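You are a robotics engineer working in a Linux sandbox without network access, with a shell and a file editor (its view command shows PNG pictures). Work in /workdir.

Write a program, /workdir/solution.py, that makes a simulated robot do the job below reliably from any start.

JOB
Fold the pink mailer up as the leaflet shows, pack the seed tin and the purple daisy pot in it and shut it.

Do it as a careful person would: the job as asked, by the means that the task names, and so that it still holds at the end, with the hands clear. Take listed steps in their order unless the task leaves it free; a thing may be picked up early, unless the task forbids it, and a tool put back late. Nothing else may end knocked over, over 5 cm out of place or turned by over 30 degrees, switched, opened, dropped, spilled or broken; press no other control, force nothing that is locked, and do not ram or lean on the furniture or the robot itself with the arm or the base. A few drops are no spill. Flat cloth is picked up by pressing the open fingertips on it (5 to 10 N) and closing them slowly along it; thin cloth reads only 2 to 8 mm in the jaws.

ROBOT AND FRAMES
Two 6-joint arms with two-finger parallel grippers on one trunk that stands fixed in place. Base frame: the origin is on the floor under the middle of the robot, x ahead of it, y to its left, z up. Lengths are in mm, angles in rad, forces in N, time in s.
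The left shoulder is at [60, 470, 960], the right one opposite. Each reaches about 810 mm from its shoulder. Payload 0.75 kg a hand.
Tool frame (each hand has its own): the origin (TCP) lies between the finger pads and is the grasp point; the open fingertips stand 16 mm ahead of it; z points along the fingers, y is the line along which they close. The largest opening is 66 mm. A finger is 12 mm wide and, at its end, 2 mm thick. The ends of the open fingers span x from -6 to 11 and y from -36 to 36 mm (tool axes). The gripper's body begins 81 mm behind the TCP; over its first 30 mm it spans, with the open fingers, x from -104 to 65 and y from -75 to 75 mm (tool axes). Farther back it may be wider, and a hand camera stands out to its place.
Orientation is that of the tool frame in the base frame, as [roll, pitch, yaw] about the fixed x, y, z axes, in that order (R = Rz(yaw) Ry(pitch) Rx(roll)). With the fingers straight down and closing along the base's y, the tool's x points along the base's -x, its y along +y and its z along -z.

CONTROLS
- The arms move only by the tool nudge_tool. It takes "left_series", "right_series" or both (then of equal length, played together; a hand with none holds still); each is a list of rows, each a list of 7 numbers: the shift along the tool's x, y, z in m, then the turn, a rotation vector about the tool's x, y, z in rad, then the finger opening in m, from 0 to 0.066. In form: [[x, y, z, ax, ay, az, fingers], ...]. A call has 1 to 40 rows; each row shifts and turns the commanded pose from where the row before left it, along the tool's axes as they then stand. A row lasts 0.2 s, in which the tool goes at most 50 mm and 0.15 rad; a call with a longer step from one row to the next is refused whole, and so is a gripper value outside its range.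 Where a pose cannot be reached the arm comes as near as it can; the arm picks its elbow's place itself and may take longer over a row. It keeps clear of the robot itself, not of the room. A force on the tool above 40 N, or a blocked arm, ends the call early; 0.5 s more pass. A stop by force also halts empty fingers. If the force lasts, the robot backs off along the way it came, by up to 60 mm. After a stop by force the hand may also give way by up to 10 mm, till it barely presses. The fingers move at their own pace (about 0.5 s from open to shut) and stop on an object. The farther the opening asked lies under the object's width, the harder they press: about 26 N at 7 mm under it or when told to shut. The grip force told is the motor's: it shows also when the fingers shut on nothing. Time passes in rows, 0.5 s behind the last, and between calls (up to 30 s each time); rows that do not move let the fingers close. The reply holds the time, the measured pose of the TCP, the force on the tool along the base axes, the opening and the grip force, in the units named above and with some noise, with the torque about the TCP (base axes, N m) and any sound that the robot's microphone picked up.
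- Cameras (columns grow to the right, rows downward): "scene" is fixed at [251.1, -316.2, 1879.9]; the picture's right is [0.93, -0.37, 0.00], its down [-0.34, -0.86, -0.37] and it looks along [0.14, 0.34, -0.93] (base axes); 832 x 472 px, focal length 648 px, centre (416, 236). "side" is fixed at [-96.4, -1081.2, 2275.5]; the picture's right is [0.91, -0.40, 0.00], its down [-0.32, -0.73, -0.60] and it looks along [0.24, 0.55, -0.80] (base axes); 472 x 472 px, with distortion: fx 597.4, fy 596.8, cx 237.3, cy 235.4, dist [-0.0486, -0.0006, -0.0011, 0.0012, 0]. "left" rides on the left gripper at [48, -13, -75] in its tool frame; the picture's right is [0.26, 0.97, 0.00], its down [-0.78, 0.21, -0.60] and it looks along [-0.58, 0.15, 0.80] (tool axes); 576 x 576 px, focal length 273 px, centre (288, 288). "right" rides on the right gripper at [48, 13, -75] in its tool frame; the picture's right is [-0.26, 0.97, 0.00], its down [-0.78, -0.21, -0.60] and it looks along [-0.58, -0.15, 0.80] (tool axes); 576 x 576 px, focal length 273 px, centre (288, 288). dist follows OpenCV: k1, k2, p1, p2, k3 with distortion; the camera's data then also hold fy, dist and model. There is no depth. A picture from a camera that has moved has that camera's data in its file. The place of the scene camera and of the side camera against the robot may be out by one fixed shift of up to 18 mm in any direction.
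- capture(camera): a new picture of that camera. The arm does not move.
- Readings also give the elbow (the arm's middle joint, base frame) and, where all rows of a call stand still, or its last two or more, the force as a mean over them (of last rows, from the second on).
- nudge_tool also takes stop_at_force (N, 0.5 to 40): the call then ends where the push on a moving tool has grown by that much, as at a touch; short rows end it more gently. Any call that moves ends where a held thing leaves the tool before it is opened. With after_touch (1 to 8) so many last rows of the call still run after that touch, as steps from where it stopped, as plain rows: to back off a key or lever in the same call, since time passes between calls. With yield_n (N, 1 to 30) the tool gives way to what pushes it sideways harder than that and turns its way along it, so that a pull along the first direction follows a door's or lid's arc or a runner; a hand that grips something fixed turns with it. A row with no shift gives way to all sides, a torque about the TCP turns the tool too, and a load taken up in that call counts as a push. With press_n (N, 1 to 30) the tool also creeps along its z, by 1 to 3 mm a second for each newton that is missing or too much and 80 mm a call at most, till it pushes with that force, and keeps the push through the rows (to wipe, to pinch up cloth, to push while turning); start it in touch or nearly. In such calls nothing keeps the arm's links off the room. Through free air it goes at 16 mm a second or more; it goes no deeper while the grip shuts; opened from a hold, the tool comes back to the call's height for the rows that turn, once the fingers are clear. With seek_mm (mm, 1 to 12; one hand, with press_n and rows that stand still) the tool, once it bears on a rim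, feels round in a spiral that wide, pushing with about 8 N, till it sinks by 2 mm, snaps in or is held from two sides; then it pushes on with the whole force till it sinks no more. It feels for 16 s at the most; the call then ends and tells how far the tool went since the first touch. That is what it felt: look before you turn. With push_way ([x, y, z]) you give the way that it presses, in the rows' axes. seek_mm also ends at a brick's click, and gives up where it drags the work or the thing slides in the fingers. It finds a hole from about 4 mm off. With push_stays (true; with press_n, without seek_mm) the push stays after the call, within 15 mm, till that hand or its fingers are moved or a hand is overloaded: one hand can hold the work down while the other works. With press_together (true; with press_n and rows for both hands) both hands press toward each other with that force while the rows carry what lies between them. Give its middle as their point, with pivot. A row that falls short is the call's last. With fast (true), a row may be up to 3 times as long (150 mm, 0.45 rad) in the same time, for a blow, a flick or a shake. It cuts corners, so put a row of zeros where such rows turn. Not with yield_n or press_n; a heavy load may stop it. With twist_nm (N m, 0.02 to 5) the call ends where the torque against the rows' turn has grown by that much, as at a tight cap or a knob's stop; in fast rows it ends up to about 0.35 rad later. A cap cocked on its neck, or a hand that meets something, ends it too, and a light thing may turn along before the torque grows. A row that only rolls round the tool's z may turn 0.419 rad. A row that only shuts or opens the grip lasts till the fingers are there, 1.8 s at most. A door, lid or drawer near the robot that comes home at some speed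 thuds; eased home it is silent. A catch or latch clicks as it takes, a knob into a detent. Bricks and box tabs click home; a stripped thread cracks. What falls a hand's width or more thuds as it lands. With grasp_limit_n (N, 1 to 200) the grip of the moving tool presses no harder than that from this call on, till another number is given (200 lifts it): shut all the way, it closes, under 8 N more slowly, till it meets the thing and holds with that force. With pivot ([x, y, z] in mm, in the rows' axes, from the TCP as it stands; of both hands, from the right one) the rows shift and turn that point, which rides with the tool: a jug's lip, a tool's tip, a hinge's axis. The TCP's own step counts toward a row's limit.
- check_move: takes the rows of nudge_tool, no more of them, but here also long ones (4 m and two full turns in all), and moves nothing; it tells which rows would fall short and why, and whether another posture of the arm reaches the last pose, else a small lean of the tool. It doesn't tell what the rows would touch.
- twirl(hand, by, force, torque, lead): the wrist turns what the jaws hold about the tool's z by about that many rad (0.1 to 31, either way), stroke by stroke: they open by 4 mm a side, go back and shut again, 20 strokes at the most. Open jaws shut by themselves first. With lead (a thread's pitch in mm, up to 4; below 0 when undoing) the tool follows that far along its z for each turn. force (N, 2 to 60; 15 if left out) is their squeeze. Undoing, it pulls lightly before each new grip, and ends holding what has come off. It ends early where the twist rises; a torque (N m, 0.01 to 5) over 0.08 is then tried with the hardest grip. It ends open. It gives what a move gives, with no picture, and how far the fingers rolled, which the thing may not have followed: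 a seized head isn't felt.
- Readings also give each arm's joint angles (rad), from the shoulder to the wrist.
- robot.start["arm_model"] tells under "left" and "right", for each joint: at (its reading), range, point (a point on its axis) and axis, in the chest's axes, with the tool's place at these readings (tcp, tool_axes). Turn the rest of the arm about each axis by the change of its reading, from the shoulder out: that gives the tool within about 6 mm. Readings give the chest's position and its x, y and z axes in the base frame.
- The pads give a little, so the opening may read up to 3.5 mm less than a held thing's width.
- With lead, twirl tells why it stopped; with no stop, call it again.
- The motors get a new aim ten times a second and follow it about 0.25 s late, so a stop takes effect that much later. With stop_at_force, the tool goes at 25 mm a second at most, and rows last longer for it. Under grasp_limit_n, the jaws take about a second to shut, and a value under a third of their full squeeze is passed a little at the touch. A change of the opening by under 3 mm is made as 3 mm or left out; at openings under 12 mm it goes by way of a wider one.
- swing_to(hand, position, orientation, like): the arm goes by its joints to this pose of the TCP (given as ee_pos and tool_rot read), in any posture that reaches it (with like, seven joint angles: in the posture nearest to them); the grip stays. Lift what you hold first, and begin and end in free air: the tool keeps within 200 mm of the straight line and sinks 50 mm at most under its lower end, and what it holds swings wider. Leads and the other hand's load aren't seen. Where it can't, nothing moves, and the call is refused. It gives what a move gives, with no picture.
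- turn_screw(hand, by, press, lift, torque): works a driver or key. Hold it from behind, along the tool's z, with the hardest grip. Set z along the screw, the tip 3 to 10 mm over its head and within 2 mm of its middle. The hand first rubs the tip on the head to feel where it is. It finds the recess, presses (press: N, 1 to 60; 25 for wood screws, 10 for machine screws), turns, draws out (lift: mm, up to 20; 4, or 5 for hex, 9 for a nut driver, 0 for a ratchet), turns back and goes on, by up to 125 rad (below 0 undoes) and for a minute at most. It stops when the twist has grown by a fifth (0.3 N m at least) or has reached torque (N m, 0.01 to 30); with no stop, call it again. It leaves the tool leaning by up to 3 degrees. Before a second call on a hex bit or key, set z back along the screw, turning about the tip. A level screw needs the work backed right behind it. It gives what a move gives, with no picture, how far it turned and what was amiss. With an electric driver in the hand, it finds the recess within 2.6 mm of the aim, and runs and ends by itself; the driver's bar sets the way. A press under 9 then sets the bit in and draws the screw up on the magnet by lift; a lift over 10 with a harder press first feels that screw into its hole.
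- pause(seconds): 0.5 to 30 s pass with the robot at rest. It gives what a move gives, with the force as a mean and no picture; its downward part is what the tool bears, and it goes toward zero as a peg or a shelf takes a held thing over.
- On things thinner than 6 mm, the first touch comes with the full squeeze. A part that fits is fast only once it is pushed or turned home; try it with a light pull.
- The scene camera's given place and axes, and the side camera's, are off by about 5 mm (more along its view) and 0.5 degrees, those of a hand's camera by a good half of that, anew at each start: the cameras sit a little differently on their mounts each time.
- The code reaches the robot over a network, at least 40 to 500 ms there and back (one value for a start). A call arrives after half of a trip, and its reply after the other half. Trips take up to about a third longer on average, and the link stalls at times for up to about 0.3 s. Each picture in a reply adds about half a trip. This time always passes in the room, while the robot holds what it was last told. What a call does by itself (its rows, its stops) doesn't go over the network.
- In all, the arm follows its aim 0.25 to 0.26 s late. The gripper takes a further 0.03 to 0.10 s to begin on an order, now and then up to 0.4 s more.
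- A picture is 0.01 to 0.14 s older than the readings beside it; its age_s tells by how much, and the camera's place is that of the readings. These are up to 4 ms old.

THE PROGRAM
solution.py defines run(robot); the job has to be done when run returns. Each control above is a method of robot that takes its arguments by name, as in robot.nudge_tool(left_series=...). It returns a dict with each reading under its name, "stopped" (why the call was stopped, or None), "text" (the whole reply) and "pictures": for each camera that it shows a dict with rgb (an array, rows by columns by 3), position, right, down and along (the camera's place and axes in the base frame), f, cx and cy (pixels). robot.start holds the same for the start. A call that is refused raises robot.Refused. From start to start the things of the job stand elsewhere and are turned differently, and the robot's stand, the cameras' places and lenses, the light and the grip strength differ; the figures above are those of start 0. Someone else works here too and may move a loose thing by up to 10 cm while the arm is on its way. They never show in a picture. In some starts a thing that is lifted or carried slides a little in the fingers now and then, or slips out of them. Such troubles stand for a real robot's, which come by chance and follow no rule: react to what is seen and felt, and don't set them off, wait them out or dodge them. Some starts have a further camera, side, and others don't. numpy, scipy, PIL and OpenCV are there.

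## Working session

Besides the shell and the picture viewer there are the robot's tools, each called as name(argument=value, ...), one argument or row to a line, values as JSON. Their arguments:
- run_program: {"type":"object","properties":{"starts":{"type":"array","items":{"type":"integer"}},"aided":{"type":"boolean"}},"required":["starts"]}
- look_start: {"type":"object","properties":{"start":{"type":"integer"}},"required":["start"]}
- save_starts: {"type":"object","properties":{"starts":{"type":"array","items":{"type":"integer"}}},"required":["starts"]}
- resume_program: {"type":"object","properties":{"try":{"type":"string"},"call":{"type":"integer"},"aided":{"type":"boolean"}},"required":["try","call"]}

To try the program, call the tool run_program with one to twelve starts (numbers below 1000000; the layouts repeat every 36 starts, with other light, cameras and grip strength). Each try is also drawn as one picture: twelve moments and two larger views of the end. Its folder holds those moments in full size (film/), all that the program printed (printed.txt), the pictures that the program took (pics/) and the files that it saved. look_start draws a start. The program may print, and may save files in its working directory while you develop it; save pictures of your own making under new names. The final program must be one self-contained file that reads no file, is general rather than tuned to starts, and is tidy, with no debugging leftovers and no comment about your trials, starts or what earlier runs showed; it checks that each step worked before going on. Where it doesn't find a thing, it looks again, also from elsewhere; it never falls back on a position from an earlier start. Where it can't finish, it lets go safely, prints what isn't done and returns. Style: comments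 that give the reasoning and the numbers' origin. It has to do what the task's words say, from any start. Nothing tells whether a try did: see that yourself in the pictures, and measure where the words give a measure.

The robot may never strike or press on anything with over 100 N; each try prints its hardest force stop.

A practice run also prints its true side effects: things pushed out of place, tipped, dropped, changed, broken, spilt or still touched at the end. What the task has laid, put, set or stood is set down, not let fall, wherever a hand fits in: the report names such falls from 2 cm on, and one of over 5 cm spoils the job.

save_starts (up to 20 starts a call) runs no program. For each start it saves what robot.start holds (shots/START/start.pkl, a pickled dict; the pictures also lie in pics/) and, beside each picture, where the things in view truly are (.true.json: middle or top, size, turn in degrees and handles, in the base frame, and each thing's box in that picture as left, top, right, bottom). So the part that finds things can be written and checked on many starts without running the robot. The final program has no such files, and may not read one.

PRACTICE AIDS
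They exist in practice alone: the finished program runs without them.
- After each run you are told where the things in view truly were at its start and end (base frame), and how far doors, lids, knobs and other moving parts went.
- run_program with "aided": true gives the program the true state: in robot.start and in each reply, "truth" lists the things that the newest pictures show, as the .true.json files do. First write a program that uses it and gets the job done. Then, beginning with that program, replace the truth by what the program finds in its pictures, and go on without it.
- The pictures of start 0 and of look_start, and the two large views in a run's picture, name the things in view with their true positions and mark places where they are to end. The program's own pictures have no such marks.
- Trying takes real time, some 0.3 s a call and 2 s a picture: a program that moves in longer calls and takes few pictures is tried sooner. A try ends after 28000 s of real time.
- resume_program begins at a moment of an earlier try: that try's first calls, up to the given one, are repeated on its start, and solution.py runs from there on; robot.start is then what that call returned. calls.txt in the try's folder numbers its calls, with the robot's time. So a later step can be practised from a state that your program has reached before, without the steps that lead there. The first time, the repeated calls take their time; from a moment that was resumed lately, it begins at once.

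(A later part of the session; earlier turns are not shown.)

```bash
cd /workdir; cat src/2_model.py; cat src/3_arm.py
```

```text
# ---------------------------------------------------------------- the mailer

CARD = 2.8


def mirrored(half):
    return half + [(u, -v) for u, v in half[::-1]]


def die_line():
    """Each panel of the flat blank: its parent, a point on its crease, the axis it folds
    up about and its outline. The mailer's frame has its origin on the table under the
    middle of the floor, u toward the lid, v to the left and z up."""
    panels = {
        'floor': (None, None, None, mirrored([(-54, 83.4), (54, 83.4)])),
        'front': ('floor', (-54, 0), (0, 1), mirrored([(-108.2, 0.1), (-111, 7), (-118.2, 10), (-118.2, 79.85), (-54, 79.85)])),
        'back': ('floor', (54, 0), (0, -1), mirrored([(54, 79.85), (119, 79.85)])),
        'lid': ('back', (119, 0), (0, -1), mirrored([(119, 72), (223.7, 72)])),
        'tuck': ('lid', (223.7, 0), (0, -1), mirrored([(223.7, 67.8), (261.4, 67.8), (271.4, 65.1), (279.2, 58.5), (283.1, 48.5)]))}
    ear = [(56.5, 79.85), (56.5, 124.5), (61, 130.2), (101.3, 130.2), (115.3, 105), (116.7, 79.85)]
    wing = [(121.5, 72), (123.4, 82.6), (126.8, 91.2), (134.7, 102.7), (146.8, 114.6), (165.9, 128.5), (197.8, 128.4), (217.8, 72)]
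    for side, s in SIDE.items():
        for name, parent, outline in (
                ('outer', 'floor', [(-55.6, 83.4), (-55.6, 148.2), (55.6, 148.2), (55.6, 83.4)]),
                ('top', side + ' outer', [(-51.6, 148.2), (-51.5, 155.1), (51.5, 155.1), (51.6, 148.2)]),
                ('inner', side + ' top', [(-51.5, 155.1), (-48.5, 218.9), (48.5, 218.9), (51.5, 155.1)]),
                ('front ear', 'front', [(-u, v) for u, v in ear]), ('back ear', 'back', ear), ('wing', 'lid', wing)):
            panels[f'{side} {name}'] = (parent, (0, s * outline[0][1]), (s, 0), [(u, s * v) for u, v in outline])
    return panels


PANELS = die_line()


def panel_poses(angles):
    """For each panel the turn and shift that take a flat point (u, v, height over the
    card's middle) to its place when the creases are folded by `angles` (degrees)."""
    poses = {'floor': (np.eye(3), vec(0, 0, CARD / 2))}
    for name, (parent, point, axis, _) in PANELS.items():
        if parent:
            R, t = poses[parent]
            Q, c = turn(np.radians(angles.get(name, 0)) * vec(*axis, 0)), vec(*point, 0)
            poses[name] = (R @ Q, R @ (c - Q @ c) + t)
    return poses


def on_panel(name, angles, u, v, height=0.0):
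    R, t = panel_poses(angles)[name]
    return R @ vec(u, v, height) + t


def panel_grid(outline, step):
    """Points spread over a panel and along its rim."""
    corners = np.array(outline, np.float32)
    (u0, v0), (u1, v1) = corners.min(0), corners.max(0)
    points = [p for p in np.mgrid[u0:u1:step, v0:v1:step].reshape(2, -1).T
              if cv2.pointPolygonTest(corners, (float(p[0]), float(p[1])), True) > step / 3]
    for a, b in zip(corners, np.roll(corners, -1, 0)):
        points += list(np.linspace(a, b, int(np.linalg.norm(b - a) / step) + 1, endpoint=False))
    return np.c_[np.array(points), np.zeros(len(points))]


COARSE = {name: panel_grid(panel[3], 22) for name, panel in PANELS.items()}


# ---------------------------------------------------------------- moving the arms

# Points of the hand in tool axes. The fingertips end 16 mm ahead of the TCP and
# their middle is 2.5 mm off its x.
TIP = vec(2.5, 0, 15.5)
OPEN = 66.0
# Joint stiffness in N m/rad, from how far the command must lead to give a push.
STIFFNESS = vec(68, 330, 290, 30, 70, 20)
# The hand as balls (x, y, z, radius) in tool axes: fingers, rail, body and both cameras.
HAND_BALLS = np.array([(2, y, z, r) for s in (-1, 1) for y, z, r in ((34 * s, 10, 7), (40 * s, -12, 15), (44 * s, -45, 26), (56 * s, -82, 26))]
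                      + [(2, 0, 10, 7), (2, 0, -15, 18), (0, 0, -50, 30), (0, 0, -110, 48), (0, 0, -180, 48),
                         (42, 0, -82, 26), (-62, 0, -108, 32), (-103, 0, -108, 32)], float)
PLATFORM = (175.0, 840.0)       # the robot's own platform lies behind this x and below this z
LEAFLET = 590.0                 # the leaflet stands beyond this x and leans away


def arm_balls(hand, q):
    """Hand and forearm as balls in the base frame."""
    p, R, points, _ = chain(hand, q)
    return np.vstack([np.c_[HAND_BALLS[:, :3] @ R.T + p, HAND_BALLS[:, 3]],
                      np.c_[np.linspace(points[3], points[2], 6), np.full(6, 45)]])


class Trouble(Exception):
    """A step did not go as it should."""


def pad_tip(y, width=OPEN):
    """The inner edge of the fingertip on the tool's +y (1) or -y (-1) side."""
    return TIP + vec(0, y * width / 2, 0)


class Goal:
    """Where a point of the hand is to be. What is left out stays as it was."""

    def __init__(self, point=None, axes=None, tip=None, width=None, push=None):
        self.point, self.axes, self.tip, self.width, self.push = point, axes, tip, width, push


def joint_lag(hand, q):
    """Middle and half width (rad) of the band by which each joint trails its command:
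    gravity droops the shoulder and elbow, and friction grows with their load."""
    p, R, points, axes = chain(hand, q)
    weights = (((points[1] + points[2]) / 2, 7.8, 1), ((points[2] + points[3]) / 2, 6.9, 2),
               (points[3] + 90 * R[:, 2], 9.8, 5))
    load = np.zeros(6)
    for place, newtons, last in weights:
        arms = place - points[:last + 1]
        load[:last + 1] += newtons / 1000 * (arms[:, 0] * axes[:last + 1, 1] - arms[:, 1] * axes[:last + 1, 0])
    middle = -load * vec(0, 2.7, 2.0, 9, 9, 0)
    half = vec(2.4, 2.0, 2.0, 3.5, 4.0, 3.0) + abs(load) * vec(0, 1.7, 1.7, 0, 0, 0)
    return middle / 1000, half / 1000


class Arm:
    """One arm: what it reads, what it was told, and where it is meant to be."""

    def __init__(self, hand, reading):
        self.hand = hand
        self.offset = np.zeros(6)       # true joint angles less their readings
        self.trim = np.zeros((2, 6))    # lag beyond the model, going down and going up
        self.tip = TIP
        self.sure = False               # whether the commanded pose is known exactly
        self.read(reading)
        self.width = float(np.clip(self.opening, 0, OPEN))
        self.start_from(self.measured)

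    def read(self, reading):
        h = self.hand
        p = np.array(reading[h + '_ee_pos'], float)
        R = Rotation.from_euler('xyz', reading[h + '_tool_rot']).as_matrix()
        q = np.delete(np.array(reading[h + '_joint angles'], float), 2)
        for _ in range(2):              # the pose reading is steadier than the joint readings
            at, axes_now, points, axes = chain(h, q)
            J = np.hstack([np.cross(axes, at - points) / 200, axes])
            q = q + np.linalg.solve(J @ J.T + 1e-3 * np.eye(6), J @ np.r_[(p - at) / 200, turn_of(R @ axes_now.T)])
        self.measured, self.q = (p, R), q
        self.opening = reading[h + '_width']
        self.force = np.array(reading[h + '_contact_force'], float)

    def start_from(self, commanded):
        self.commanded = commanded
        self.q_told = nearest_posture(self.hand, *commanded, self.q)
        self.aim = self.q + self.offset
        self.way = np.zeros(6)
        self.push = np.zeros(3)

    def recalibrate(self, offset):
        self.aim, self.offset = self.aim + offset - self.offset, offset

    def pose(self):
        return forward(self.hand, self.q + self.offset)

    def command_for(self, q, width, push):
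        """The pose to command so that the true joints come to q, pushing with this force."""
        self.way = np.clip(self.way + (q - self.aim) / 0.0007, -1, 1)
        middle, half = joint_lag(self.hand, q)
        p, R, points, axes = chain(self.hand, q)
        torque = np.cross(axes, p + R @ self.tip - points) @ push / 1000
        up = (self.way + 1) / 2
        self.q_told = (q - self.offset + middle + half * self.way + torque / STIFFNESS
                       + up * self.trim[1] + (1 - up) * self.trim[0])
        if not in_range(self.q_told):
            raise Trouble(f'the {self.hand} arm cannot take that pose {q}')
        self.aim, self.width, self.push = q, width, push
        return (*forward(self.hand, self.q_told), width)

    def learn(self, q_before):
        """After a move through free air, a joint that moved shows its real lag."""
        middle, half = joint_lag(self.hand, self.q)
        for j in range(6):
            if abs(self.way[j]) == 1 and (self.q[j] - q_before[j]) * self.way[j] > 0.001:
                side = int(self.way[j] > 0)
                extra = self.q_told[j] - self.q[j] - middle[j] - half[j] * self.way[j]
                self.trim[side, j] += 0.6 * (np.clip(extra, -0.012, 0.012) - self.trim[side, j])


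class Arms:
    """Moves both hands in the mailer's frame: origin under the middle of its floor,
    u toward the lid, v to the left, z up from the table."""

    def __init__(self, robot):
        self.robot = robot
        self.arm = {h: Arm(h, robot.start) for h in SIDE}
        self.axes, self.origin = np.eye(3), vec(0, 0, TABLE)
        self.clicks = 0
        self.obstacles = lambda: np.zeros((0, 4))

    def take(self, reply):
        for arm in self.arm.values():
            arm.read(reply)
        self.clicks += reply['text'].count('click')
        return reply

    def reframe(self, origin, axes):
        self.origin, self.axes = origin, axes

    def to_base(self, p, R):
        return self.origin + self.axes @ p, self.axes @ R

    def from_base(self, p, R):
        return self.axes.T @ (p - self.origin), self.axes.T @ R

    def pose(self, hand):
        return self.from_base(*self.arm[hand].pose())

    def aim(self, hand):
        return self.from_base(*forward(hand, self.arm[hand].aim))

    def tip(self, hand):
        p, R = self.pose(hand)
        return p + R @ self.arm[hand].tip

    def aimed_tip(self, hand):
        p, R = self.aim(hand)
        return p + R @ self.arm[hand].tip

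    def miss(self, hand):
        """How far the working point of the hand is from where it is meant to be."""
        return self.tip(hand) - self.aimed_tip(hand)

    def gap(self, hand, tip, axes):
        """How far the hand would be from all obstacles with its fingertips at this pose."""
        p, R = self.to_base(tip - axes @ TIP, axes)
        things, X = self.obstacles(), HAND_BALLS[:, :3] @ R.T + p
        gaps = np.c_[cdist(X, things[:, :3]) - things[:, 3], np.maximum(X[:, 0] - PLATFORM[0], X[:, 2] - PLATFORM[1])]
        return (gaps - HAND_BALLS[:, 3:]).min()

    def clearance(self, hand):
        p, R = self.pose(hand)
        return min(self.gap(hand, p + R @ TIP, R), (p + R @ TIP)[2] - 20)

    def resync(self, hand):
        """Rows are steps from the commanded pose, which a stop resets to a pose that is only
        roughly known. Commanding the present pose outright makes it known again."""
        arm = self.arm[hand]
        if not arm.sure:
            p, R = arm.commanded
            try:
                self.take(self.robot.swing_to(hand=hand, position=p.tolist(), like=np.insert(arm.q, 2, 0).tolist(),
                                              orientation=Rotation.from_matrix(R).as_euler('xyz').tolist()))
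                arm.sure = True
            except self.robot.Refused:
                pass

    def stations(self, hand, goals):
        """TCP, axes, opening and push at the start and at each goal."""
        arm = self.arm[hand]
        out = [(*self.aim(hand), arm.width, self.axes.T @ arm.push)]
        for g in goals:
            p, R, width, push = out[-1]
            point = p + R @ (arm.tip if g.tip is None else g.tip) if g.point is None else vec(*g.point)
            arm.tip = arm.tip if g.tip is None else g.tip
            R = R if g.axes is None else g.axes
            out.append((point - R @ arm.tip, R, width if g.width is None else g.width,
                        push if g.push is None else vec(*g.push)))
        return out

    def move(self, goals, step=25.0, free=False, rest=0, **options):
        """Straight lines through the goals of one or both hands, `step` mm a row."""
        goals = {h: g if isinstance(g, list) else [g] for h, g in goals.items()}
        count = max(map(len, goals.values()))
        ways = {h: self.stations(h, g + [Goal()] * (count - len(g))) for h, g in goals.items()}
        tracks = {h: [] for h in ways}
        for i in range(count):
            n = 1
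            for way in ways.values():
                (p0, R0, _, f0), (p1, R1, _, f1) = way[i:i + 2]
                n = max(n, np.linalg.norm(p1 - p0) / step, np.linalg.norm(turn_of(R0.T @ R1)) / 0.1,
                        np.linalg.norm(f1 - f0) / 5)
            n = int(np.ceil(n - 1e-6))
            for h, way in ways.items():
                (p0, R0, w0, f0), (p1, R1, w1, f1) = way[i:i + 2]
                for t in np.arange(1, n + 1) / n:
                    near = tracks[h][-1][0] if tracks[h] else self.arm[h].aim
                    q = nearest_posture(h, *self.to_base(p0 + t * (p1 - p0), R0 @ turn(t * turn_of(R0.T @ R1))), near)
                    if q is None or not in_range(q - self.arm[h].offset, 0.015):
                        raise Trouble(f'the {h} arm cannot reach {p1} {q}')
                    tracks[h].append((q, w0 + t * (w1 - w0), self.axes @ (f0 + t * (f1 - f0))))
        return self.play(tracks, free, rest, **options)

    def posture_for(self, hand, goals):
        """Of the wrist's two postures for the first goal, the one from which all the goals
        are reached clear of the end stops; if both are, the nearer one."""
        arm, tip = self.arm[hand], self.arm[hand].tip
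        poses = [self.to_base(p, R) for p, R, _, _ in self.stations(hand, goals)[1:]]
        arm.tip = tip
        options = []
        for first in postures(hand, *poses[0]):
            q, room = first, 0.25
            for pose in poses:
                q = nearest_posture(hand, *pose, q)
                if q is None:
                    raise Trouble(f'the {hand} arm cannot reach {pose[0]}')
                room = min(room, (q - arm.offset - JOINT_RANGE[:, 0]).min(), (JOINT_RANGE[:, 1] - q + arm.offset).min())
            if room > 0.03:
                options.append((abs(first - arm.aim).sum() - 40 * room, first))
        if not options:
            raise Trouble(f'the {hand} arm cannot reach {poses[0][0]}')
        return min(options, key=lambda o: o[0])[1]

    def route(self, hand, end):
        """A clear way to these joint angles. The wrist goes in straight lines while its own
        joints turn evenly, which passes their straight posture without a whirl. Where the
        direct way is blocked, the wrist first draws back and comes in from a like place."""
        arm, s = self.arm[hand], SIDE[hand]
        other, things = arm_balls(OTHER[hand], self.arm[OTHER[hand]].aim), self.obstacles()

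        def gaps(q):
            balls = arm_balls(hand, q)
            X, radius = balls[:, :3], balls[:, 3]
            return vec((X[:, 2] - TABLE - radius).min(),
                       (np.maximum(X[:, 0] - PLATFORM[0], X[:, 2] - PLATFORM[1]) - radius).min(),
                       (LEAFLET + 0.2 * (X[:, 2] - TABLE) - X[:, 0] - radius).min(),
                       *[(cdist(X, o[:, :3]) - o[:, 3] - radius[:, None]).min() for o in (other, things)])

        wanted = np.minimum(vec(20, 10, 10, 25, 20), np.minimum(gaps(arm.aim), gaps(end)) - 2)

        def leg(a, b):
            count = int(max(np.linalg.norm(b[:3] - a[:3]) / 25, abs(b[3:] - a[3:]).max() / 0.13)) + 1
            track = []
            for k in range(1, count + 1):
                at = a + (b - a) * k / count
                q = reach_to(hand, at[:3])
                if q is None or not in_range(np.r_[q, at[3:]] - arm.offset, 0.02) or (gaps(np.r_[q, at[3:]]) < wanted).any():
                    return None
                track.append(np.r_[q, at[3:]])
            return track

        first, last = (np.r_[chain(hand, q)[2][3], q[3:]] for q in (arm.aim, end))
        detours = [vec(x, s * y, z, 0, 0, 0) for x, y, z in (
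            (0, 0, 0), (0, 0, 60), (0, 70, 30), (-60, 0, 60), (0, 0, 130), (-40, 90, 100), (-110, 30, 120),
            (0, 170, 60), (-40, 30, 220), (-90, 200, 180))]
        outs = [(first + d, leg(first, first + d)) for d in detours]
        ins = [(last + d, leg(last + d, last)) for d in detours]
        pairs = [(a, b) for a in outs for b in ins if a[1] and b[1]]
        for (a, out), (b, back) in sorted(pairs, key=lambda p: len(p[0][1]) + len(p[1][1]) + np.linalg.norm((p[0][0] - p[1][0])[:3]) / 25):
            across = leg(a, b)
            if across:
                return out + across + back
        raise Trouble(f'no clear way for the {hand} arm')

    def travel(self, hand, goal, then=()):
        """Through free air to a goal, arriving in a posture that suits the goals after it."""
        track = self.route(hand, self.posture_for(hand, [goal, *then]))
        width = self.stations(hand, [goal])[1][2]
        return self.play({hand: [(q, width, np.zeros(3)) for q in track]}, True)

    def play(self, tracks, free=False, rest=0, **options):
        """Sends the tracks as rows. A call also ends where a panel slips from between the
        jaws, which is harmless here: both arms then go on from where they stand."""
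        before = {h: self.arm[h].q for h in tracks}
        todo = [{h: self.arm[h].command_for(*s) for h, s in zip(tracks, stations)} for stations in zip(*tracks.values())]
        todo += todo[-1:] * rest
        slips = 0
        while todo:
            series, done = self.rows_for(todo)
            reply = self.take(self.robot.nudge_tool(**series, **options))
            if not reply['stopped'] and 'approached as far' not in reply['text']:
                todo = todo[done[-1] + 1:]
            elif 'left the tool' in (reply['stopped'] or '') and slips < 6:
                slips += 1
                row = re.search(r'row (\d+)', reply['stopped'])
                held = {h: (*arm.commanded, arm.width) for h, arm in self.arm.items()}
                todo = [{**held, **stage} for stage in todo[done[int(row[1]) - 1 if row else -1]:]]
                for h, arm in self.arm.items():
                    arm.commanded, arm.sure = todo[0][h][:2], False
                    self.resync(h)
                    if not arm.sure:
                        arm.commanded = arm.measured
            else:
                for arm in self.arm.values():
                    arm.start_from(arm.measured)
                    arm.sure = False
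                raise Trouble('a move ended early: ' + (reply['stopped'] or reply['text']))
        for h in tracks:
            arm = self.arm[h]
            if abs(arm.aim[3] - arm.offset[3] - arm.q[3]) > 0.6:
                # Passing its straight posture, the wrist has come out the other way round.
                arm.aim = nearest_posture(h, *forward(h, arm.aim), arm.q + arm.offset)
            elif free and arm.sure:
                arm.learn(before[h])
        return reply

    def rows_for(self, stages):
        """The rows of one call, and the stage that each belongs to. A call has at most 40
        rows, and none may shift the tool by over 50 mm or turn it by over 0.15 rad."""
        series, done = {h + '_series': [] for h in stages[0]}, []
        for i, stage in enumerate(stages):
            steps = {}
            for h, (p, R, width) in stage.items():
                p0, R0 = self.arm[h].commanded
                steps[h] = (R0.T @ (p - p0) / 1000, turn_of(R0.T @ R), float(width) / 1000)
            n = int(max(max(np.linalg.norm(d) / 0.048, np.linalg.norm(a) / 0.145) for d, a, _ in steps.values())) + 1
            if len(done) + n > 40:
                break
            done += [i] * n
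            for h, (d, a, width) in steps.items():
                series[h + '_series'] += [[*(d @ turn(a * k / n) / n).tolist(), *(a / n).tolist(), width] for k in range(n)]
                self.arm[h].commanded = stage[h][:2]
        return series, done

    def settle(self, *hands, within=0.8):
        """Takes out what is left of the lag; only for hands in free air."""
        for _ in range(3):
            off = [h for h in hands if np.linalg.norm(self.miss(h)) > within]
            if not off:
                break
            for h in off:
                arm = self.arm[h]
                error = arm.aim - arm.q - arm.offset
                arm.way = np.where(abs(error) > 0.0008, np.sign(error), arm.way)
            self.move({h: Goal() for h in off}, free=True)
```

```bash
cd /workdir; cat src/4_see.py; cat src/dev.py; cat src/fake.py
```

```text
# ---------------------------------------------------------------- seeing

NAMES = list(PANELS)
CREASES = NAMES[1:]
TABLE_COLOUR = vec(118, 140, 163)
CAMERA_ON_HAND = vec(48, -13, -75)


def rim_points(step=4.0):
    """Points along the rim of every panel, the outward direction there, and the panel."""
    rows = []
    for i, name in enumerate(NAMES):
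        a = np.array(PANELS[name][3], float)
        b = np.roll(a, -1, 0)
        way = np.sign((a[:, 0] * b[:, 1] - a[:, 1] * b[:, 0]).sum())
        for p, q in zip(a, b):
            count, d = max(1, int(np.linalg.norm(q - p) / step)), unit(q - p)
            rows += [(*(p + (q - p) * (k + 0.5) / count), 0, way * d[1], -way * d[0], 0, i) for k in range(count)]
    rows = np.array(rows)
    return rows[:, :3], rows[:, 3:6], rows[:, 6].astype(int)


def panel_map():
    """Which panel lies at each half millimetre of the flat blank."""
    labels = np.full((1280, 1280), -1, np.int16)
    for i, name in enumerate(NAMES):
        cv2.fillPoly(labels, [np.round(np.array(PANELS[name][3]) * 16 + 5116).astype(np.int32)], i, shift=3)
    return labels


def hangs_on(name, crease):
    return name == crease or (name is not None and hangs_on(PANELS[name][0], crease))


RIM, RIM_OUT, RIM_PANEL = rim_points()
PANEL_MAP = panel_map()
HANGS_ON = np.array([[hangs_on(name, crease) for crease in CREASES] for name in NAMES])


class Shape:
    """The mailer in the base frame. Its state is x, y, heading and the creases' angles, in mm and degrees."""

    def __init__(self, state):
        self.state = state
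        self.origin, self.axes = vec(*state[:2], TABLE), yawed(np.radians(state[2]))
        poses = panel_poses(dict(zip(CREASES, state[3:])))
        self.turns = self.axes @ np.array([poses[name][0] for name in NAMES])
        self.shifts = np.array([poses[name][1] for name in NAMES]) @ self.axes.T + self.origin

    def hit(self, place, rays):
        """The panel that each ray from this place meets first, or -1."""
        start = np.einsum('pji,pj->pi', self.turns, place - self.shifts).astype(np.float32)[:, :, None]
        way = self.turns.transpose(0, 2, 1).astype(np.float32) @ rays.T.astype(np.float32)
        far = -start[:, 2] / (way[:, 2] + 1e-9)
        cell = np.clip(2 * (start[:, :2] + far[:, None] * way[:, :2]) + 640, 0, 1279).astype(np.int32)
        far[(far < 0) | (PANEL_MAP[cell[:, 1], cell[:, 0]] != np.arange(len(NAMES))[:, None])] = np.inf
        return np.where(far.min(0) < np.inf, far.argmin(0), -1)

    def rates(self, points, panels):
        """How points on these panels move with each number of the state."""
        pivots = np.array([self.turns[i] @ vec(*PANELS[name][1], 0) + self.shifts[i] for i, name in enumerate(NAMES) if i])
        axes = np.array([self.turns[i] @ vec(*PANELS[name][2], 0) for i, name in enumerate(NAMES) if i])
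        folds = np.cross(axes, points[:, None] - pivots) * HANGS_ON[panels][:, :, None]
        turns = np.concatenate([np.cross(UP, points - self.origin)[:, None], folds], 1)
        return np.concatenate([np.tile(np.eye(3)[:2], (len(points), 1, 1)), np.radians(turns)], 1)


def sample(image, pixels):
    pixels = pixels.astype(np.float32)
    return cv2.remap(image, pixels[..., 0], pixels[..., 1], cv2.INTER_LINEAR, borderValue=0)


class View:
    """A picture, with its camera's pose and how far that may be out (rad, mm)."""

    def __init__(self, picture, axes, place, slack):
        self.axes, self.place, self.slack = axes, place, slack
        self.f, self.centre = picture['f'], vec(picture['cx'], picture['cy']) - 0.5
        rgb = cv2.GaussianBlur(np.asarray(picture['rgb'], np.float32), (0, 0), 0.7)
        r, g, b = rgb.transpose(2, 0, 1)
        self.card = ((r - g > np.minimum(0.08 * r, 0.5 * (255 - g)) + 3) & (r > 70) & (g - b < 0.25 * (r - g))).astype(np.float32)
        bluish = rgb[(rgb[..., 2] > rgb[..., 0] + 15) & (rgb[..., 1] > 70)]
        self.rgb = rgb * (TABLE_COLOUR / np.median(bluish, 0) if len(bluish) > 2000 else np.ones(3)).astype(np.float32)
        r, g, b = self.rgb.transpose(2, 0, 1)
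        self.table = ((b - r > 0.07 * b + 2) & (g > r) & (g > 40)).astype(np.float32)
        self.warmth = r - b

    def project(self, points):
        seen = (points - self.place) @ self.axes
        return self.centre + self.f * seen[..., :2] / np.maximum(seen[..., 2:], 1)

    def rays(self, pixels):
        return np.c_[(pixels - self.centre) / self.f, np.ones(len(pixels))] @ self.axes.T

    def within(self, points, pixels):
        return ((points - self.place) @ self.axes[:, 2] > 30) & (pixels > 3).all(-1) & (pixels < vec(*self.card.shape[::-1]) - 4).all(-1)

    def edges(self, shape):
        """The panel rims that this camera should see: their points, panels, pixels and
        outward directions in the picture, and the panel seen beyond each (-1 for none)."""
        turns = shape.turns[RIM_PANEL]
        points = np.einsum('nij,nj->ni', turns, RIM) + shape.shifts[RIM_PANEL]
        out, face = np.einsum('nij,nj->ni', turns, RIM_OUT), turns[:, :, 2]
        middle = self.project(points)
        along = self.project(points + np.cross(face, out)) - middle
        across = along[:, ::-1] * (1, -1) / (np.linalg.norm(along, axis=1, keepdims=True) + 1e-9)
        across *= np.sign(((self.project(points + out) - middle) * across).sum(1, keepdims=True))
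        points = points + 0.75 * face * np.sign(((self.project(points + face) - middle) * across).sum(1, keepdims=True))
        pixels = self.project(points)
        shown = self.within(points, pixels) & (shape.hit(self.place, self.rays(middle - 1.2 * across)) == RIM_PANEL)
        beyond = shape.hit(self.place, self.rays(pixels[shown] + 2.5 * across[shown]))
        return points[shown], RIM_PANEL[shown], pixels[shown], across[shown], beyond

    def match(self, shape, reach):
        """Rim points that have a step from card to table within `reach` pixels, and where that is."""
        points, panels, pixels, across, beyond = self.edges(shape)
        if not len(points):
            return points, panels, pixels, across
        steps = np.arange(-reach - 3, reach + 3.1, 0.5)
        line = pixels[:, None] + across[:, None] * steps[:, None]
        warmth, steps = sample(self.warmth, line), steps[6:-6]
        rise = (warmth[:, 5:-7] - warmth[:, 7:-5]) * (sample(self.card, line)[:, :-12] > 0.5) * (sample(self.table, line)[:, 12:] > 0.5)
        best, rows = np.argmax(rise / (1 + (steps / reach) ** 2), 1), np.arange(len(rise))
        near = np.clip(best[:, None] + np.arange(-3, 4), 0, len(steps) - 1)
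        weight = np.maximum(rise[rows[:, None], near], 0) ** 2 + 1e-6
        found = pixels + across * ((weight * steps[near]).sum(1) / weight.sum(1))[:, None]
        good = (beyond < 0) & (rise[rows, best] > 8)
        return points[good], panels[good], found[good], across[good]


def fit(views, state, spread, reaches):
    """Moves the mailer's state and the views' cameras till the rims lie on the pictures'
    edges. `spread` tells how far each number of the state may be out. Returns the new
    state and the number of rim points that then fit to within a pixel."""
    spread = np.concatenate([spread] + [np.repeat(view.slack, 3) for view in views])
    moved, size, state = np.zeros(len(spread)), len(state), state.copy()
    for reach in reaches:
        shape, rows, misses = Shape(state), [], []
        for i, view in enumerate(views):
            points, panels, found, across = view.match(shape, reach)
            seen = (points - view.place) @ view.axes
            slope = view.f / seen[:, 2:] * np.c_[across, -(across * seen[:, :2]).sum(1) / seen[:, 2]] @ view.axes.T
            row = np.zeros((len(points), len(spread)))
            row[:, :size] = np.einsum('nkj,nj->nk', shape.rates(points, panels), slope)
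            row[:, size + 6 * i:size + 6 * i + 6] = np.c_[np.cross(slope, points - view.place), -slope]
            rows.append(row * spread)
            misses.append(((view.project(points) - found) * across).sum(1))
        rows, misses, step = np.vstack(rows), np.concatenate(misses), np.zeros(len(spread))
        for scale in (reach / 2, reach / 4, reach / 6):
            weight = 1 / (1 + ((misses + rows @ step) / max(scale, 0.5)) ** 2) ** 2 / max(scale, 1)
            step = -np.linalg.solve(rows.T @ (rows * weight[:, None]) + np.eye(len(spread)), rows.T @ (weight * misses) + moved)
        moved += step
        change = step * spread
        state += change[:size]
        for view, own in zip(views, change[size:].reshape(-1, 6)):
            view.axes, view.place = turn(own[:3]) @ view.axes, view.place + own[3:]
    return state, int((abs(misses + rows @ step) < 1).sum())


CELL = 4.0
MAP = np.mgrid[60:900:CELL, -520:620:CELL].transpose(1, 2, 0)


def from_above(view, image, height=0.0):
    """What a view shows of a level plane over the table, cell by cell."""
    points = np.dstack([MAP, np.full(MAP.shape[:2], TABLE + height)])
    pixels = view.project(points)
    return sample(image, np.where(view.within(points, pixels)[..., None], pixels, -9))


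def search(views, state):
    """Where on the table, at any heading, the flat blank's outline covers most card and
    least table. Returns that state and the share of the outline that was seen as card."""
    evidence = sum(from_above(view, view.card - view.table) for view in views).clip(-1, 1)
    best = (-np.inf, state)
    for heading in range(-180, 180, 3):
        stencil = np.zeros((151, 151), np.float32)
        for _, _, _, outline in PANELS.values():
            corners = np.array(outline) @ yawed(np.radians(heading))[:2, :2].T / CELL + 75
            cv2.fillPoly(stencil, [np.round(corners[:, ::-1] * 8).astype(np.int32)], 1, shift=3)
        score = cv2.filter2D(evidence, -1, stencil / stencil.sum(), borderType=cv2.BORDER_CONSTANT)
        if score.max() > best[0]:
            best = (score.max(), np.r_[MAP[np.unravel_index(score.argmax(), score.shape)], heading, state[3:]])
    return best[1], best[0]


def given_pose(picture):
    u, _, vt = np.linalg.svd(np.column_stack([picture['right'], picture['down'], picture['along']]))
    return u @ vt, np.array(picture['position'], float)


class Eyes:
    """The cameras, their calibration, and what they have shown of the mailer."""

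    def __init__(self, robot, arms):
        self.robot, self.arms = robot, arms
        self.mount = {hand: np.zeros(6) for hand in SIDE}
        self.scene = None
        self.angles = dict.fromkeys(CREASES, 0.0)
        self.sightings = []

    def state(self):
        axes = self.arms.axes
        return vec(*self.arms.origin[:2], np.degrees(np.arctan2(axes[1, 0], axes[0, 0])), *self.angles.values())

    def believe(self, state):
        self.arms.reframe(vec(*state[:2], TABLE), yawed(np.radians(state[2])))
        self.angles.update(zip(CREASES, state[3:]))

    def shoot(self, camera):
        return self.robot.capture(camera=camera)['pictures'][camera]

    def camera_pose(self, hand, q, on_tool, offset, mount):
        p, R = forward(hand, q + offset)
        return R @ turn(mount[:3]) @ on_tool[0], p + R @ (on_tool[1] + mount[3:])

    def on_tool(self, hand, picture):
        (axes, place), (p, R) = given_pose(picture), self.arms.arm[hand].measured
        return R.T @ axes, R.T @ (place - p)

    def view(self, camera):
        picture = self.shoot(camera)
        if camera == 'scene':
            return View(picture, *(self.scene or given_pose(picture)), (0.0003, 0.3))
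        arm = self.arms.arm[camera]
        return View(picture, *self.camera_pose(camera, arm.q, self.on_tool(camera, picture), arm.offset, self.mount[camera]), (0.004, 1.0))

    def sight(self, hand):
        """Finds the hand's camera against the flat blank, for the calibration."""
        picture, arm, state = self.shoot(hand), self.arms.arm[hand], self.state()
        on_tool = self.on_tool(hand, picture)
        view = View(picture, *self.camera_pose(hand, arm.q, on_tool, arm.offset, self.mount[hand]), (0.1, 25))
        count = fit([view], state, np.zeros(len(state)), (50, 40, 30, 20, 12, 8, 5, 3, 2, 2))[1]
        if count >= 100:
            self.sightings.append((hand, arm.q, on_tool, self.arms.from_base(view.place, view.axes), view))
            self.calibrate()
        return count >= 100

    def calibrate(self):
        """The joints read some degrees off, the same all through a start. These offsets, the
        cameras' seats on the hands and the blank's place are what best explains all sightings."""
        state = self.state()
        spread = np.r_[30, 30, 3, np.tile(np.r_[0.02, 0.02, 0.02, 0.06, 0.06, 0.06, [0.005] * 3, [2.5] * 3], 2)]

        def misses(x):
            change, out = x * spread, [x]
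            origin, axes = vec(*(state[:2] + change[:2]), TABLE), yawed(np.radians(state[2] + change[2]))
            for hand, q, on_tool, (place, seen), _ in self.sightings:
                own = change[3:15] if hand == LEFT else change[15:]
                R, c = self.camera_pose(hand, q, on_tool, own[:6], own[6:])
                error = axes @ seen @ R.T
                ahead = 90 * forward(hand, q)[1][:, 2]
                out += [(origin + axes @ place + error @ ahead - c - ahead) / 0.7, turn_of(error) / 0.004]
            return np.concatenate(out)

        change = least_squares(misses, np.zeros(len(spread)), loss='soft_l1', f_scale=2).x * spread
        for hand, own in zip(SIDE, change[3:].reshape(2, 12)):
            self.arms.arm[hand].recalibrate(own[:6])
            self.mount[hand] = own[6:]
        state[:3] += change[:3]
        self.believe(state)

    def find_blank(self):
        """The scene camera alone places the blank better than the hands' do before their calibration."""
        flat = np.zeros(3 + len(CREASES))
        for cameras in (['scene'], list(SIDE)):
            views = [self.view(camera) for camera in cameras]
            state, share = search(views, flat)
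            if share > 0.55:
                self.believe(state)
                self.overview = views[0]
                return True
        return False

    def finish_survey(self):
        """Sets the scene camera by the blank and maps where the table is bare."""
        if min(sum(sighting[0] == hand for sighting in self.sightings) for hand in SIDE) < 3:
            raise Trouble('the hands had too few good views of the blank')
        self.scene, state = None, self.state()
        scene = self.view('scene')
        scene.slack = (0.01, 12)
        before, after = (search([view], state)[0] for view in (self.overview, scene))
        if np.linalg.norm((after - before)[:3]) > 9:
            raise Trouble('the blank has been moved')
        fit([scene], state, 0 * state, (20, 14, 10, 6, 4, 3, 2, 2))
        self.scene = (scene.axes, scene.place)
        self.overview.axes, self.overview.place = self.scene
        views = [scene]
        for _, _, _, (place, axes), view in self.sightings:
            view.place, view.axes = self.arms.to_base(place, axes)
< truncated lines 293-298 >
... each cell, how far it is to the table's edge or to anything but the mailer and these things."""
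        for place in things:
            self.bare |= np.linalg.norm(MAP - place, axis=2) < 32
        return CELL * cv2.distanceTransform(cv2.morphologyEx(self.bare.astype(np.uint8), cv2.MORPH_CLOSE, np.ones((5, 5))), cv2.DIST_L2, 5)


# ================= development wrapper =================
import pickle, builtins, os, sys, time, traceback, copy
np.set_printoptions(precision=1, suppress=True, linewidth=220)
AIDED_LOOK = True; AIDED_THINGS = True; SAVE = True; RESUME = None; STOP_AFTER = None; CHUNK = 0
_out = open('out.txt', 'w'); _sum = open('sum.txt', 'w')
def log(*a): builtins.print(*a, file=_out, flush=True)
def print(*a): t = ' '.join(map(str, a)); t = t if 'CRASH' in t else t.split('\n')[0][:150]; log('#', t); builtins.print(t, file=_sum, flush=True)
TN = {'front wall': 'front', 'back wall': 'back', 'lid': 'lid', 'tuck flap': 'tuck'}
for _s in SIDE:
    TN.update({_s + ' outer wall': _s + ' outer', _s + ' wall top': _s + ' top', _s + ' inner wall': _s + ' inner',
               _s + ' front ear': _s + ' front ear', _s + ' back ear': _s + ' back ear', _s + ' lid wing': _s + ' wing'})
def short(k): return ''.join(w[0] for w in k.split()).upper() if ' ' in k else k
class Spy:
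    def __init__(s, robot):
        s.robot = robot; s.start = robot.start; s.Refused = robot.Refused; s.n = 0; s.ang = dict.fromkeys(CREASES, 0.0); s.things = {}; s.trace = []; s.pose = None; s.stale = []; s.job = None; s.what = ''; s.note(robot.start)
    def note(s, r):
        T = r.get('truth')
        if not T: return
        P = {'front wall': (-54, 0), 'back wall': (54, 0), 'left outer wall': (0, 83.4), 'right outer wall': (0, -83.4)}; a = []; b = []; yaw = s.pose[2] if s.pose is not None else 0
        for t in T:
            k = t['name'].replace('pink mailer ', ''); s.things[k] = t
            if k in TN: s.ang[TN[k]] = t['now']
            if k == 'pink mailer': a.append((0, 0)); b.append(t['centre'][:2]); yaw = t['yaw'] + 90
            if k in P: a.append(P[k]); b.append(t['pivot'][:2])
        if a:
            a = np.array(a, float); b = np.array(b); da = a - a.mean(0); db = b - b.mean(0)
            ang = np.arctan2((da[:, 0] * db[:, 1] - da[:, 1] * db[:, 0]).sum(), (da * db).sum()) if len(a) > 2 else np.radians(yaw)
            s.pose = vec(*(b.mean(0) - yawed(ang)[:2, :2] @ a.mean(0)), np.degrees(ang))
        seen = {TN[t['name'][12:]]: t for t in T if t['name'][12:] in TN}; s.stale = [k for k in s.ang if k not in seen]
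        for wall, kids in (('back', ('lid', 'left back ear', 'right back ear')), ('front', ('left front ear', 'right front ear')), ('left outer', ('left top',)), ('right outer', ('right top',))):
            for k in kids:
                if wall in s.stale and k in seen and s.pose is not None:
                    Rb = yawed(np.radians(s.pose[2])); X = Rb.T @ (vec(*seen[k]['pivot']) - vec(*s.pose[:2], 741.4))
                    out = np.cross(vec(0, 0, 1), vec(*PANELS[wall][2], 0)); a = np.degrees(np.arctan2(X[2], (X - vec(*PANELS[wall][1], 0)) @ out))
                    if 'ear' in k:
                        ax = Rb.T @ vec(*seen[k]['axis']); ax = ax * np.sign(ax[2] if abs(ax[2]) > .1 else (ax @ out) * (X - vec(*PANELS[wall][1], 0)) @ out); a = np.degrees(np.arctan2(ax[2], ax @ out))
                    s.ang[wall] = a; s.stale.remove(wall)
    def state(s): return None if s.pose is None else vec(*s.pose, *s.ang.values())
    def __getattr__(s, name):
        def f(**k):
            r = getattr(s.robot, name)(**k); s.n += 1; s.note(r)
            for l in r.get('text', '').split('\n'):
                if any(w in l for w in ('short', 'sound', 'heard', 'left the tool', 'stopped')): print('   >>', s.n, l[:160])
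            return r
        return f
    def show(s, tag, hands):
        A = s.job.arms; o = f'{s.n} {tag}'
        for h in hands:
            a = A.arm[h]; o += f" |{h[0]} {np.round(A.tip(h)).astype(int)} e{np.round(A.miss(h)).astype(int)} F{np.round(A.axes.T @ a.force).astype(int)}" + (f' w{a.opening:.1f}' if .5 < a.opening < 65 else '')
        box = None
        if s.pose is not None:
            box = (vec(*s.pose[:2], 741.4), s.pose[2], s.things.get('pink mailer', {}).get('tilt', 0)); d = A.axes.T @ (box[0] - A.origin); y = box[1] - s.job.eyes.state()[2]
            if max(abs(d[:2]).max(), abs(y) * 1.5, box[2]) > 1.5: o += f' box({d[0]:.0f},{d[1]:.0f},{y:.0f},t{box[2]})'
        ang = s.ang if s.pose is not None else s.job.angles
        if not hasattr(s.job, 'shown'): s.job.shown = dict.fromkeys(CREASES, 0)
        ch = {k: round(v) for k, v in ang.items() if abs(v - s.job.shown[k]) >= 1.5}; s.job.shown.update(ch)
        log(re.sub(r'\[ +', '[', re.sub(' +', ' ', o)), *[f'{short(k)}={v}' for k, v in ch.items()])
        s.trace.append(dict(n=s.n, tag=tag, ang=dict(ang), box=box, frame=(A.axes, A.origin), hands={h: (*A.pose(h), A.arm[h].opening) for h in SIDE}, q={h: A.arm[h].aim for h in SIDE}))
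S = None
_play = Arms.play
def play(self, tracks, free=False, rest=0, **k):
    f = sys._getframe(1); names = []
    while f and f.f_code.co_name != 'until': names.append(f.f_code.co_name); f = f.f_back
    tag = '.'.join([n for n in names if n not in ('move', '<lambda>', 'play')][:2][::-1])
    n = len(next(iter(tracks.values())))
    try:
        if CHUNK and not free and n > CHUNK:
            for i in range(0, n, CHUNK):
                r = _play(self, {h: t[i:i + CHUNK] for h, t in tracks.items()}, free, rest * (i + CHUNK >= n), **k)
                if i + CHUNK < n: S.show(tag + '~', tracks)
            return r
        return _play(self, tracks, free, rest, **k)
    finally:
        for h in tracks:
            if abs(tracks[h][-1][0] - self.arm[h].offset - self.arm[h].q).max() > .15: print('   BRANCH', S.n, tag, tracks[h][-1][0] - self.arm[h].offset, self.arm[h].q)
        if not (tag.endswith('settle') or tag.startswith('stand_by')): S.show(tag, tracks)
Arms.play = play
_shoot = Eyes.shoot
def shoot(self, camera):
    p = _shoot(self, camera); S.shots[camera] = p; return p
Eyes.shoot = shoot
def dump(kind, eyes, views, **more):
    if SAVE:
        pics = {c: dict(f=S.shots[c]['f'], cx=S.shots[c]['cx'], cy=S.shots[c]['cy'], png=cv2.imencode('.png', np.asarray(S.shots[c]['rgb']))[1], axes=v[0], place=v[1], slack=v[2]) for c, v in views.items()}
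        pickle.dump(dict(kind=kind, what=S.what, n=S.n, pics=pics, truth=S.state(), stale=S.stale, things={k: S.things[k] for k in THINGS if k in S.things},
                         hands={h: (*a.pose(), a.opening, a.q + a.offset) for h, a in eyes.arms.arm.items()}, **more), open(f'look{S.n:04d}.pkl', 'wb'))
_sight = Eyes.sight
def sight(self, hand):
    ok = _sight(self, hand); S.views = {}
    if ok: v = self.sightings[-1][4]; dump('sight', self, {hand: (v.axes, v.place, v.slack)}, after=self.state(), sighting=self.sightings[-1][:4])
    log(S.n, 'SIGHT', hand, ok, self.state()[:3], np.degrees(self.arms.arm[hand].offset)); return ok
Eyes.sight = sight
_view = Eyes.view
def view(self, camera):
    v = _view(self, camera); S.views[camera] = (v.axes, v.place, v.slack); return v
Eyes.view = view
_look = getattr(Eyes, 'look', None)
def look(self, hands, unsure, moved):
    before = self.state(); S.views = {}; t0 = time.process_time()
    try:
        if AIDED_LOOK:
            for c in ['scene', *SIDE]: self.view(c)
            t = S.state()
            if t is not None: self.believe(t)
        else: _look(self, hands, unsure, moved)
    finally:
        dump('look', self, S.views, before=before, after=self.state(), free=hands, unsure=unsure, moved=moved)
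        t, e = S.state(), self.state()
        o = f'{S.n} LOOK {e[:3]} ' + ' '.join(f'{short(k)}={self.angles[k]:.0f}' for k in (unsure if len(unsure) < 8 else CREASES))
        if t is not None and not AIDED_LOOK:
            o += f' | err {(e - t)[:3]} ' + ' '.join(f'{short(k)}{d:+.0f}' + '?' * (k in S.stale) for k, d in zip(CREASES, (e - t)[3:]) if abs(d) > 2.5) + f' {time.process_time() - t0:.1f}s'
        log(o)
Eyes.look = look
_thing = getattr(Eyes, 'find_thing', None)
def find_thing(self, name, near, hands, *a):
    S.views = {}; p = None
    try:
        if AIDED_THINGS:
            for c in ['scene', *hands]: self.view(c)
            p = vec(*S.things[name]['centre'][:2]) if S.pose is not None or near is None else near
        else: p = _thing(self, name, near, hands, *a)
    finally:
        dump('thing', self, S.views, name=name, near=near, after=self.state()); log(S.n, 'THING', name, p, S.things.get(name, {}).get('centre'))
    return p
Eyes.find_thing = find_thing
def run(robot):
    global S
    S = Spy(robot); S.shots = {}; S.views = {}; job = S.job = Job(S); skip = None
    if RESUME:
        d = pickle.load(open('/workdir/runs/' + RESUME + '.pkl', 'rb')); S.n = d['n']; skip = d['what']
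        for h in SIDE: job.arms.arm[h].__dict__.update(d['arm'][h])
        job.arms.reframe(*d['frame']); job.angles.update(d['eyes'].pop('angles')); job.eyes.__dict__.update(d['eyes']); job.holding.update(d['holding']); job.things.update(d['things']); job.done.update(d['done'])
        S.ang.update({k: d['ang'][k] for k in S.stale}); S.things = {**d['sthings'], **S.things}
    try:
        for i, part in enumerate(job.plan()):
            if skip:
                if part[0] == skip: skip = None
                continue
            S.what = part[0]; log('--', part[0]); t0 = time.process_time(); job.until(*part)
            t = S.state() if S.state() is not None else job.eyes.state()
            print(f'c{S.n}', part[0], *([np.round(t[:3]).astype(int)] + [f'{short(k)}={a:.0f}' for k, a in zip(CREASES, t[3:]) if abs(a - getattr(job, 'told', {}).get(k, 0)) > 3])); job.told = dict(zip(CREASES, t[3:]))
            if part[0] == 'find the mailer' and hasattr(job.eyes, 'views'):
                print('   cal', *[np.degrees(a.offset) for a in job.arms.arm.values()], len(job.eyes.sightings), 'err', (job.eyes.state() - t)[:3])
                if SAVE: pickle.dump(dict(bare=job.eyes.bare), open('map.pkl', 'wb'))
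            pickle.dump(dict(n=S.n, what=part[0], arm={h: a.__dict__ for h, a in job.arms.arm.items()}, frame=(job.arms.origin, job.arms.axes), holding=job.holding, things=job.things, done=job.done, ang=S.ang, sthings=S.things,
                             eyes={k: v for k, v in job.eyes.__dict__.items() if k not in ('robot', 'arms', 'views', 'overview', 'sightings')}), open(f'c{S.n}.pkl', 'wb'))
            if part[0] == STOP_AFTER: break
        else: print('ALL DONE')
    except Unfinished as what:
        print('NOT DONE', what)
    except Exception:
        print('CRASH', traceback.format_exc()[-900:])
    pickle.dump(S.trace, open('trace.pkl', 'wb'))
"""dry run: checks reach and paths only"""
import pickle,sys,os,json,glob
D='/workdir/tmp/dry'+os.environ.get('D',''); os.makedirs(D,exist_ok=True); os.chdir(D); exec(open('/workdir/solution.py').read())
SAVE=False; RESUME=None; AIDED_LOOK=AIDED_THINGS=True; N=int(sys.argv[1])
class Fake:
    class Refused(Exception): pass
    def __init__(s,n):
        s.start=pickle.load(open(f'/workdir/shots/{n}/start.pkl','rb')); s.start['truth']=[t for f in glob.glob(f'/workdir/shots/{n}/pics/*.true.json') for t in json.load(open(f))['things'] if 'mailer' not in t['name']]
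        s.r=dict(s.start); del s.r['truth']; s.r['text']=''; s.r['stopped']=None; s.n=0; s.rows=0
    def put(s,h,w):
        a=S.job.arms.arm[h]; q=a.aim-a.offset; p,R=forward(h,q); f=sys._getframe(); names=[]
        while f: names.append(f.f_code.co_name); f=f.f_back
        if w<1: w=2. if 'pinch' in names else 5. if 'squeeze' in names else 9. if 'fold_side' in names else w
        if w==20 and ('park' in names or 'pack' in names): w=49. if 'tin' in S.what else 40.
        s.r.update({h+'_ee_pos':p,h+'_tool_rot':Rotation.from_matrix(R).as_euler('xyz'),h+'_joint angles':np.insert(q,2,0),h+'_width':w})
    def swing_to(s,**k): return dict(s.r)
    def nudge_tool(s,**k):
        s.n+=1; s.rows+=max(len(k.get(h+'_series',[])) for h in SIDE)
        for h in SIDE:
            for r in k.get(h+'_series',[]): assert np.linalg.norm(r[:3])<=.05 and np.linalg.norm(r[3:6])<=.15 and 0<=r[6]<=.0660001,r
            if h+'_series' in k: s.put(h,r[6]*1000)
        return dict(s.r)
    def capture(s,camera): return dict(s.r,pictures=s.start['pictures'])
    def pause(s,**k): return dict(s.r)
Eyes.view=lambda s,c:None; Eyes.sight=lambda s,h:log('sight',h)
def find_blank(s):
    c0,a=pickle.load(open('/workdir/tmp/poses.pkl','rb'))[N]; s.believe(np.r_[c0,np.degrees(a),np.zeros(len(CREASES))]); return True
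Eyes.find_blank=find_blank
def finish(s): s.bare=pickle.load(open('/workdir/tmp/rooms.pkl','rb'))[N]
Eyes.finish_survey=finish
_row=Arm.command_for
def row(s,q,*a):
    if abs(q-s.aim).max()>.3: print('JUMP',s.hand,S.n,s.aim,q)
    return _row(s,q,*a)
Arm.command_for=row; Arm.learn=lambda *a:None
V={'__name__':'v'}; exec(open('/workdir/dev/viz.py').read(),V); _play2=Arms.play
SW=[]
def play2(s,tracks,free=False,*a,**k):
    hit={}
    for h,t in tracks.items():
        Q=np.array([q for q,_,_ in t]); tr=sys._getframe(1).f_code.co_name=='travel'; Q=Q[-1:] if tr else Q; m=np.minimum(Q-JOINT_RANGE[:,0],JOINT_RANGE[:,1]-Q).min(0)
        if os.environ.get('LIM') and (abs(Q[:,4]).min()<.3 or m.min()<.12): print('LIM',S.n+1,sys._getframe(2).f_code.co_name,h,'q5 %.2f'%abs(Q[:,4]).min(),'j%d %.2f'%(m.argmin()+1,m.min()))
    if RIGHT in tracks and not any(w in S.what for w in ('find','aside','pack')):
        for q,w,_ in tracks[RIGHT]: SW.append((S.what,free,*forward(RIGHT,q),w))
    for h in (tracks if len(sys.argv)>2 else ()):
        for q,w,_ in tracks[h][::2]:
            hands={o:(*s.aim(o),s.arm[o].width) for o in SIDE}; hands[h]=(*s.from_base(*forward(h,q)),w)
            for c in V['contacts'](dict(ang=S.job.angles,hands=hands,frame=(s.axes,s.origin)),1):
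                n,d=c.rsplit(' ',1)
                if (free and n[0]==h[0] and 'floor' not in n) or '-r.' in n or 'platform' in n or 'table' in n: hit[n]=min(hit.get(n,99),int(d))
    hit={k:v for k,v in hit.items() if v<8}
    if hit: print('PATH',S.n+1,hit)
    return _play2(s,tracks,free,*a,**k)
Arms.play=play2
_slide=Job.slide
def slide(s,p):
    if not hasattr(s,'at'): s.at=f'{s.things[TIN]} {s.things[POT]} {np.linalg.norm(s.things[TIN]-s.things[POT]):.0f}'
    _slide(s,p)
Job.slide=slide
if os.environ.get('OFF'):
    OFF=vec(*eval(os.environ['OFF'])); _sl=Job.slide
    def slide2(s,p):
        _sl(s,p); st=s.eyes.state(); st[:3]+=OFF; s.eyes.believe(st); s.done.add(tuple(p))
    Job.slide=slide2; Job.off_place=lambda s,p:tuple(p) not in s.done
f=Fake(N); run(f); builtins.print(N,'dry',f.n,round(f.rows*.2+f.n*.7),[l.strip()[:170] for l in open('sum.txt') if not l.startswith('c') and not l.startswith('PATH')][:4],getattr(S.job,'at',''))
if os.environ.get('SWEEP'):
    pickle.dump(SW,open('/workdir/tmp/sweep.pkl','wb'))
```

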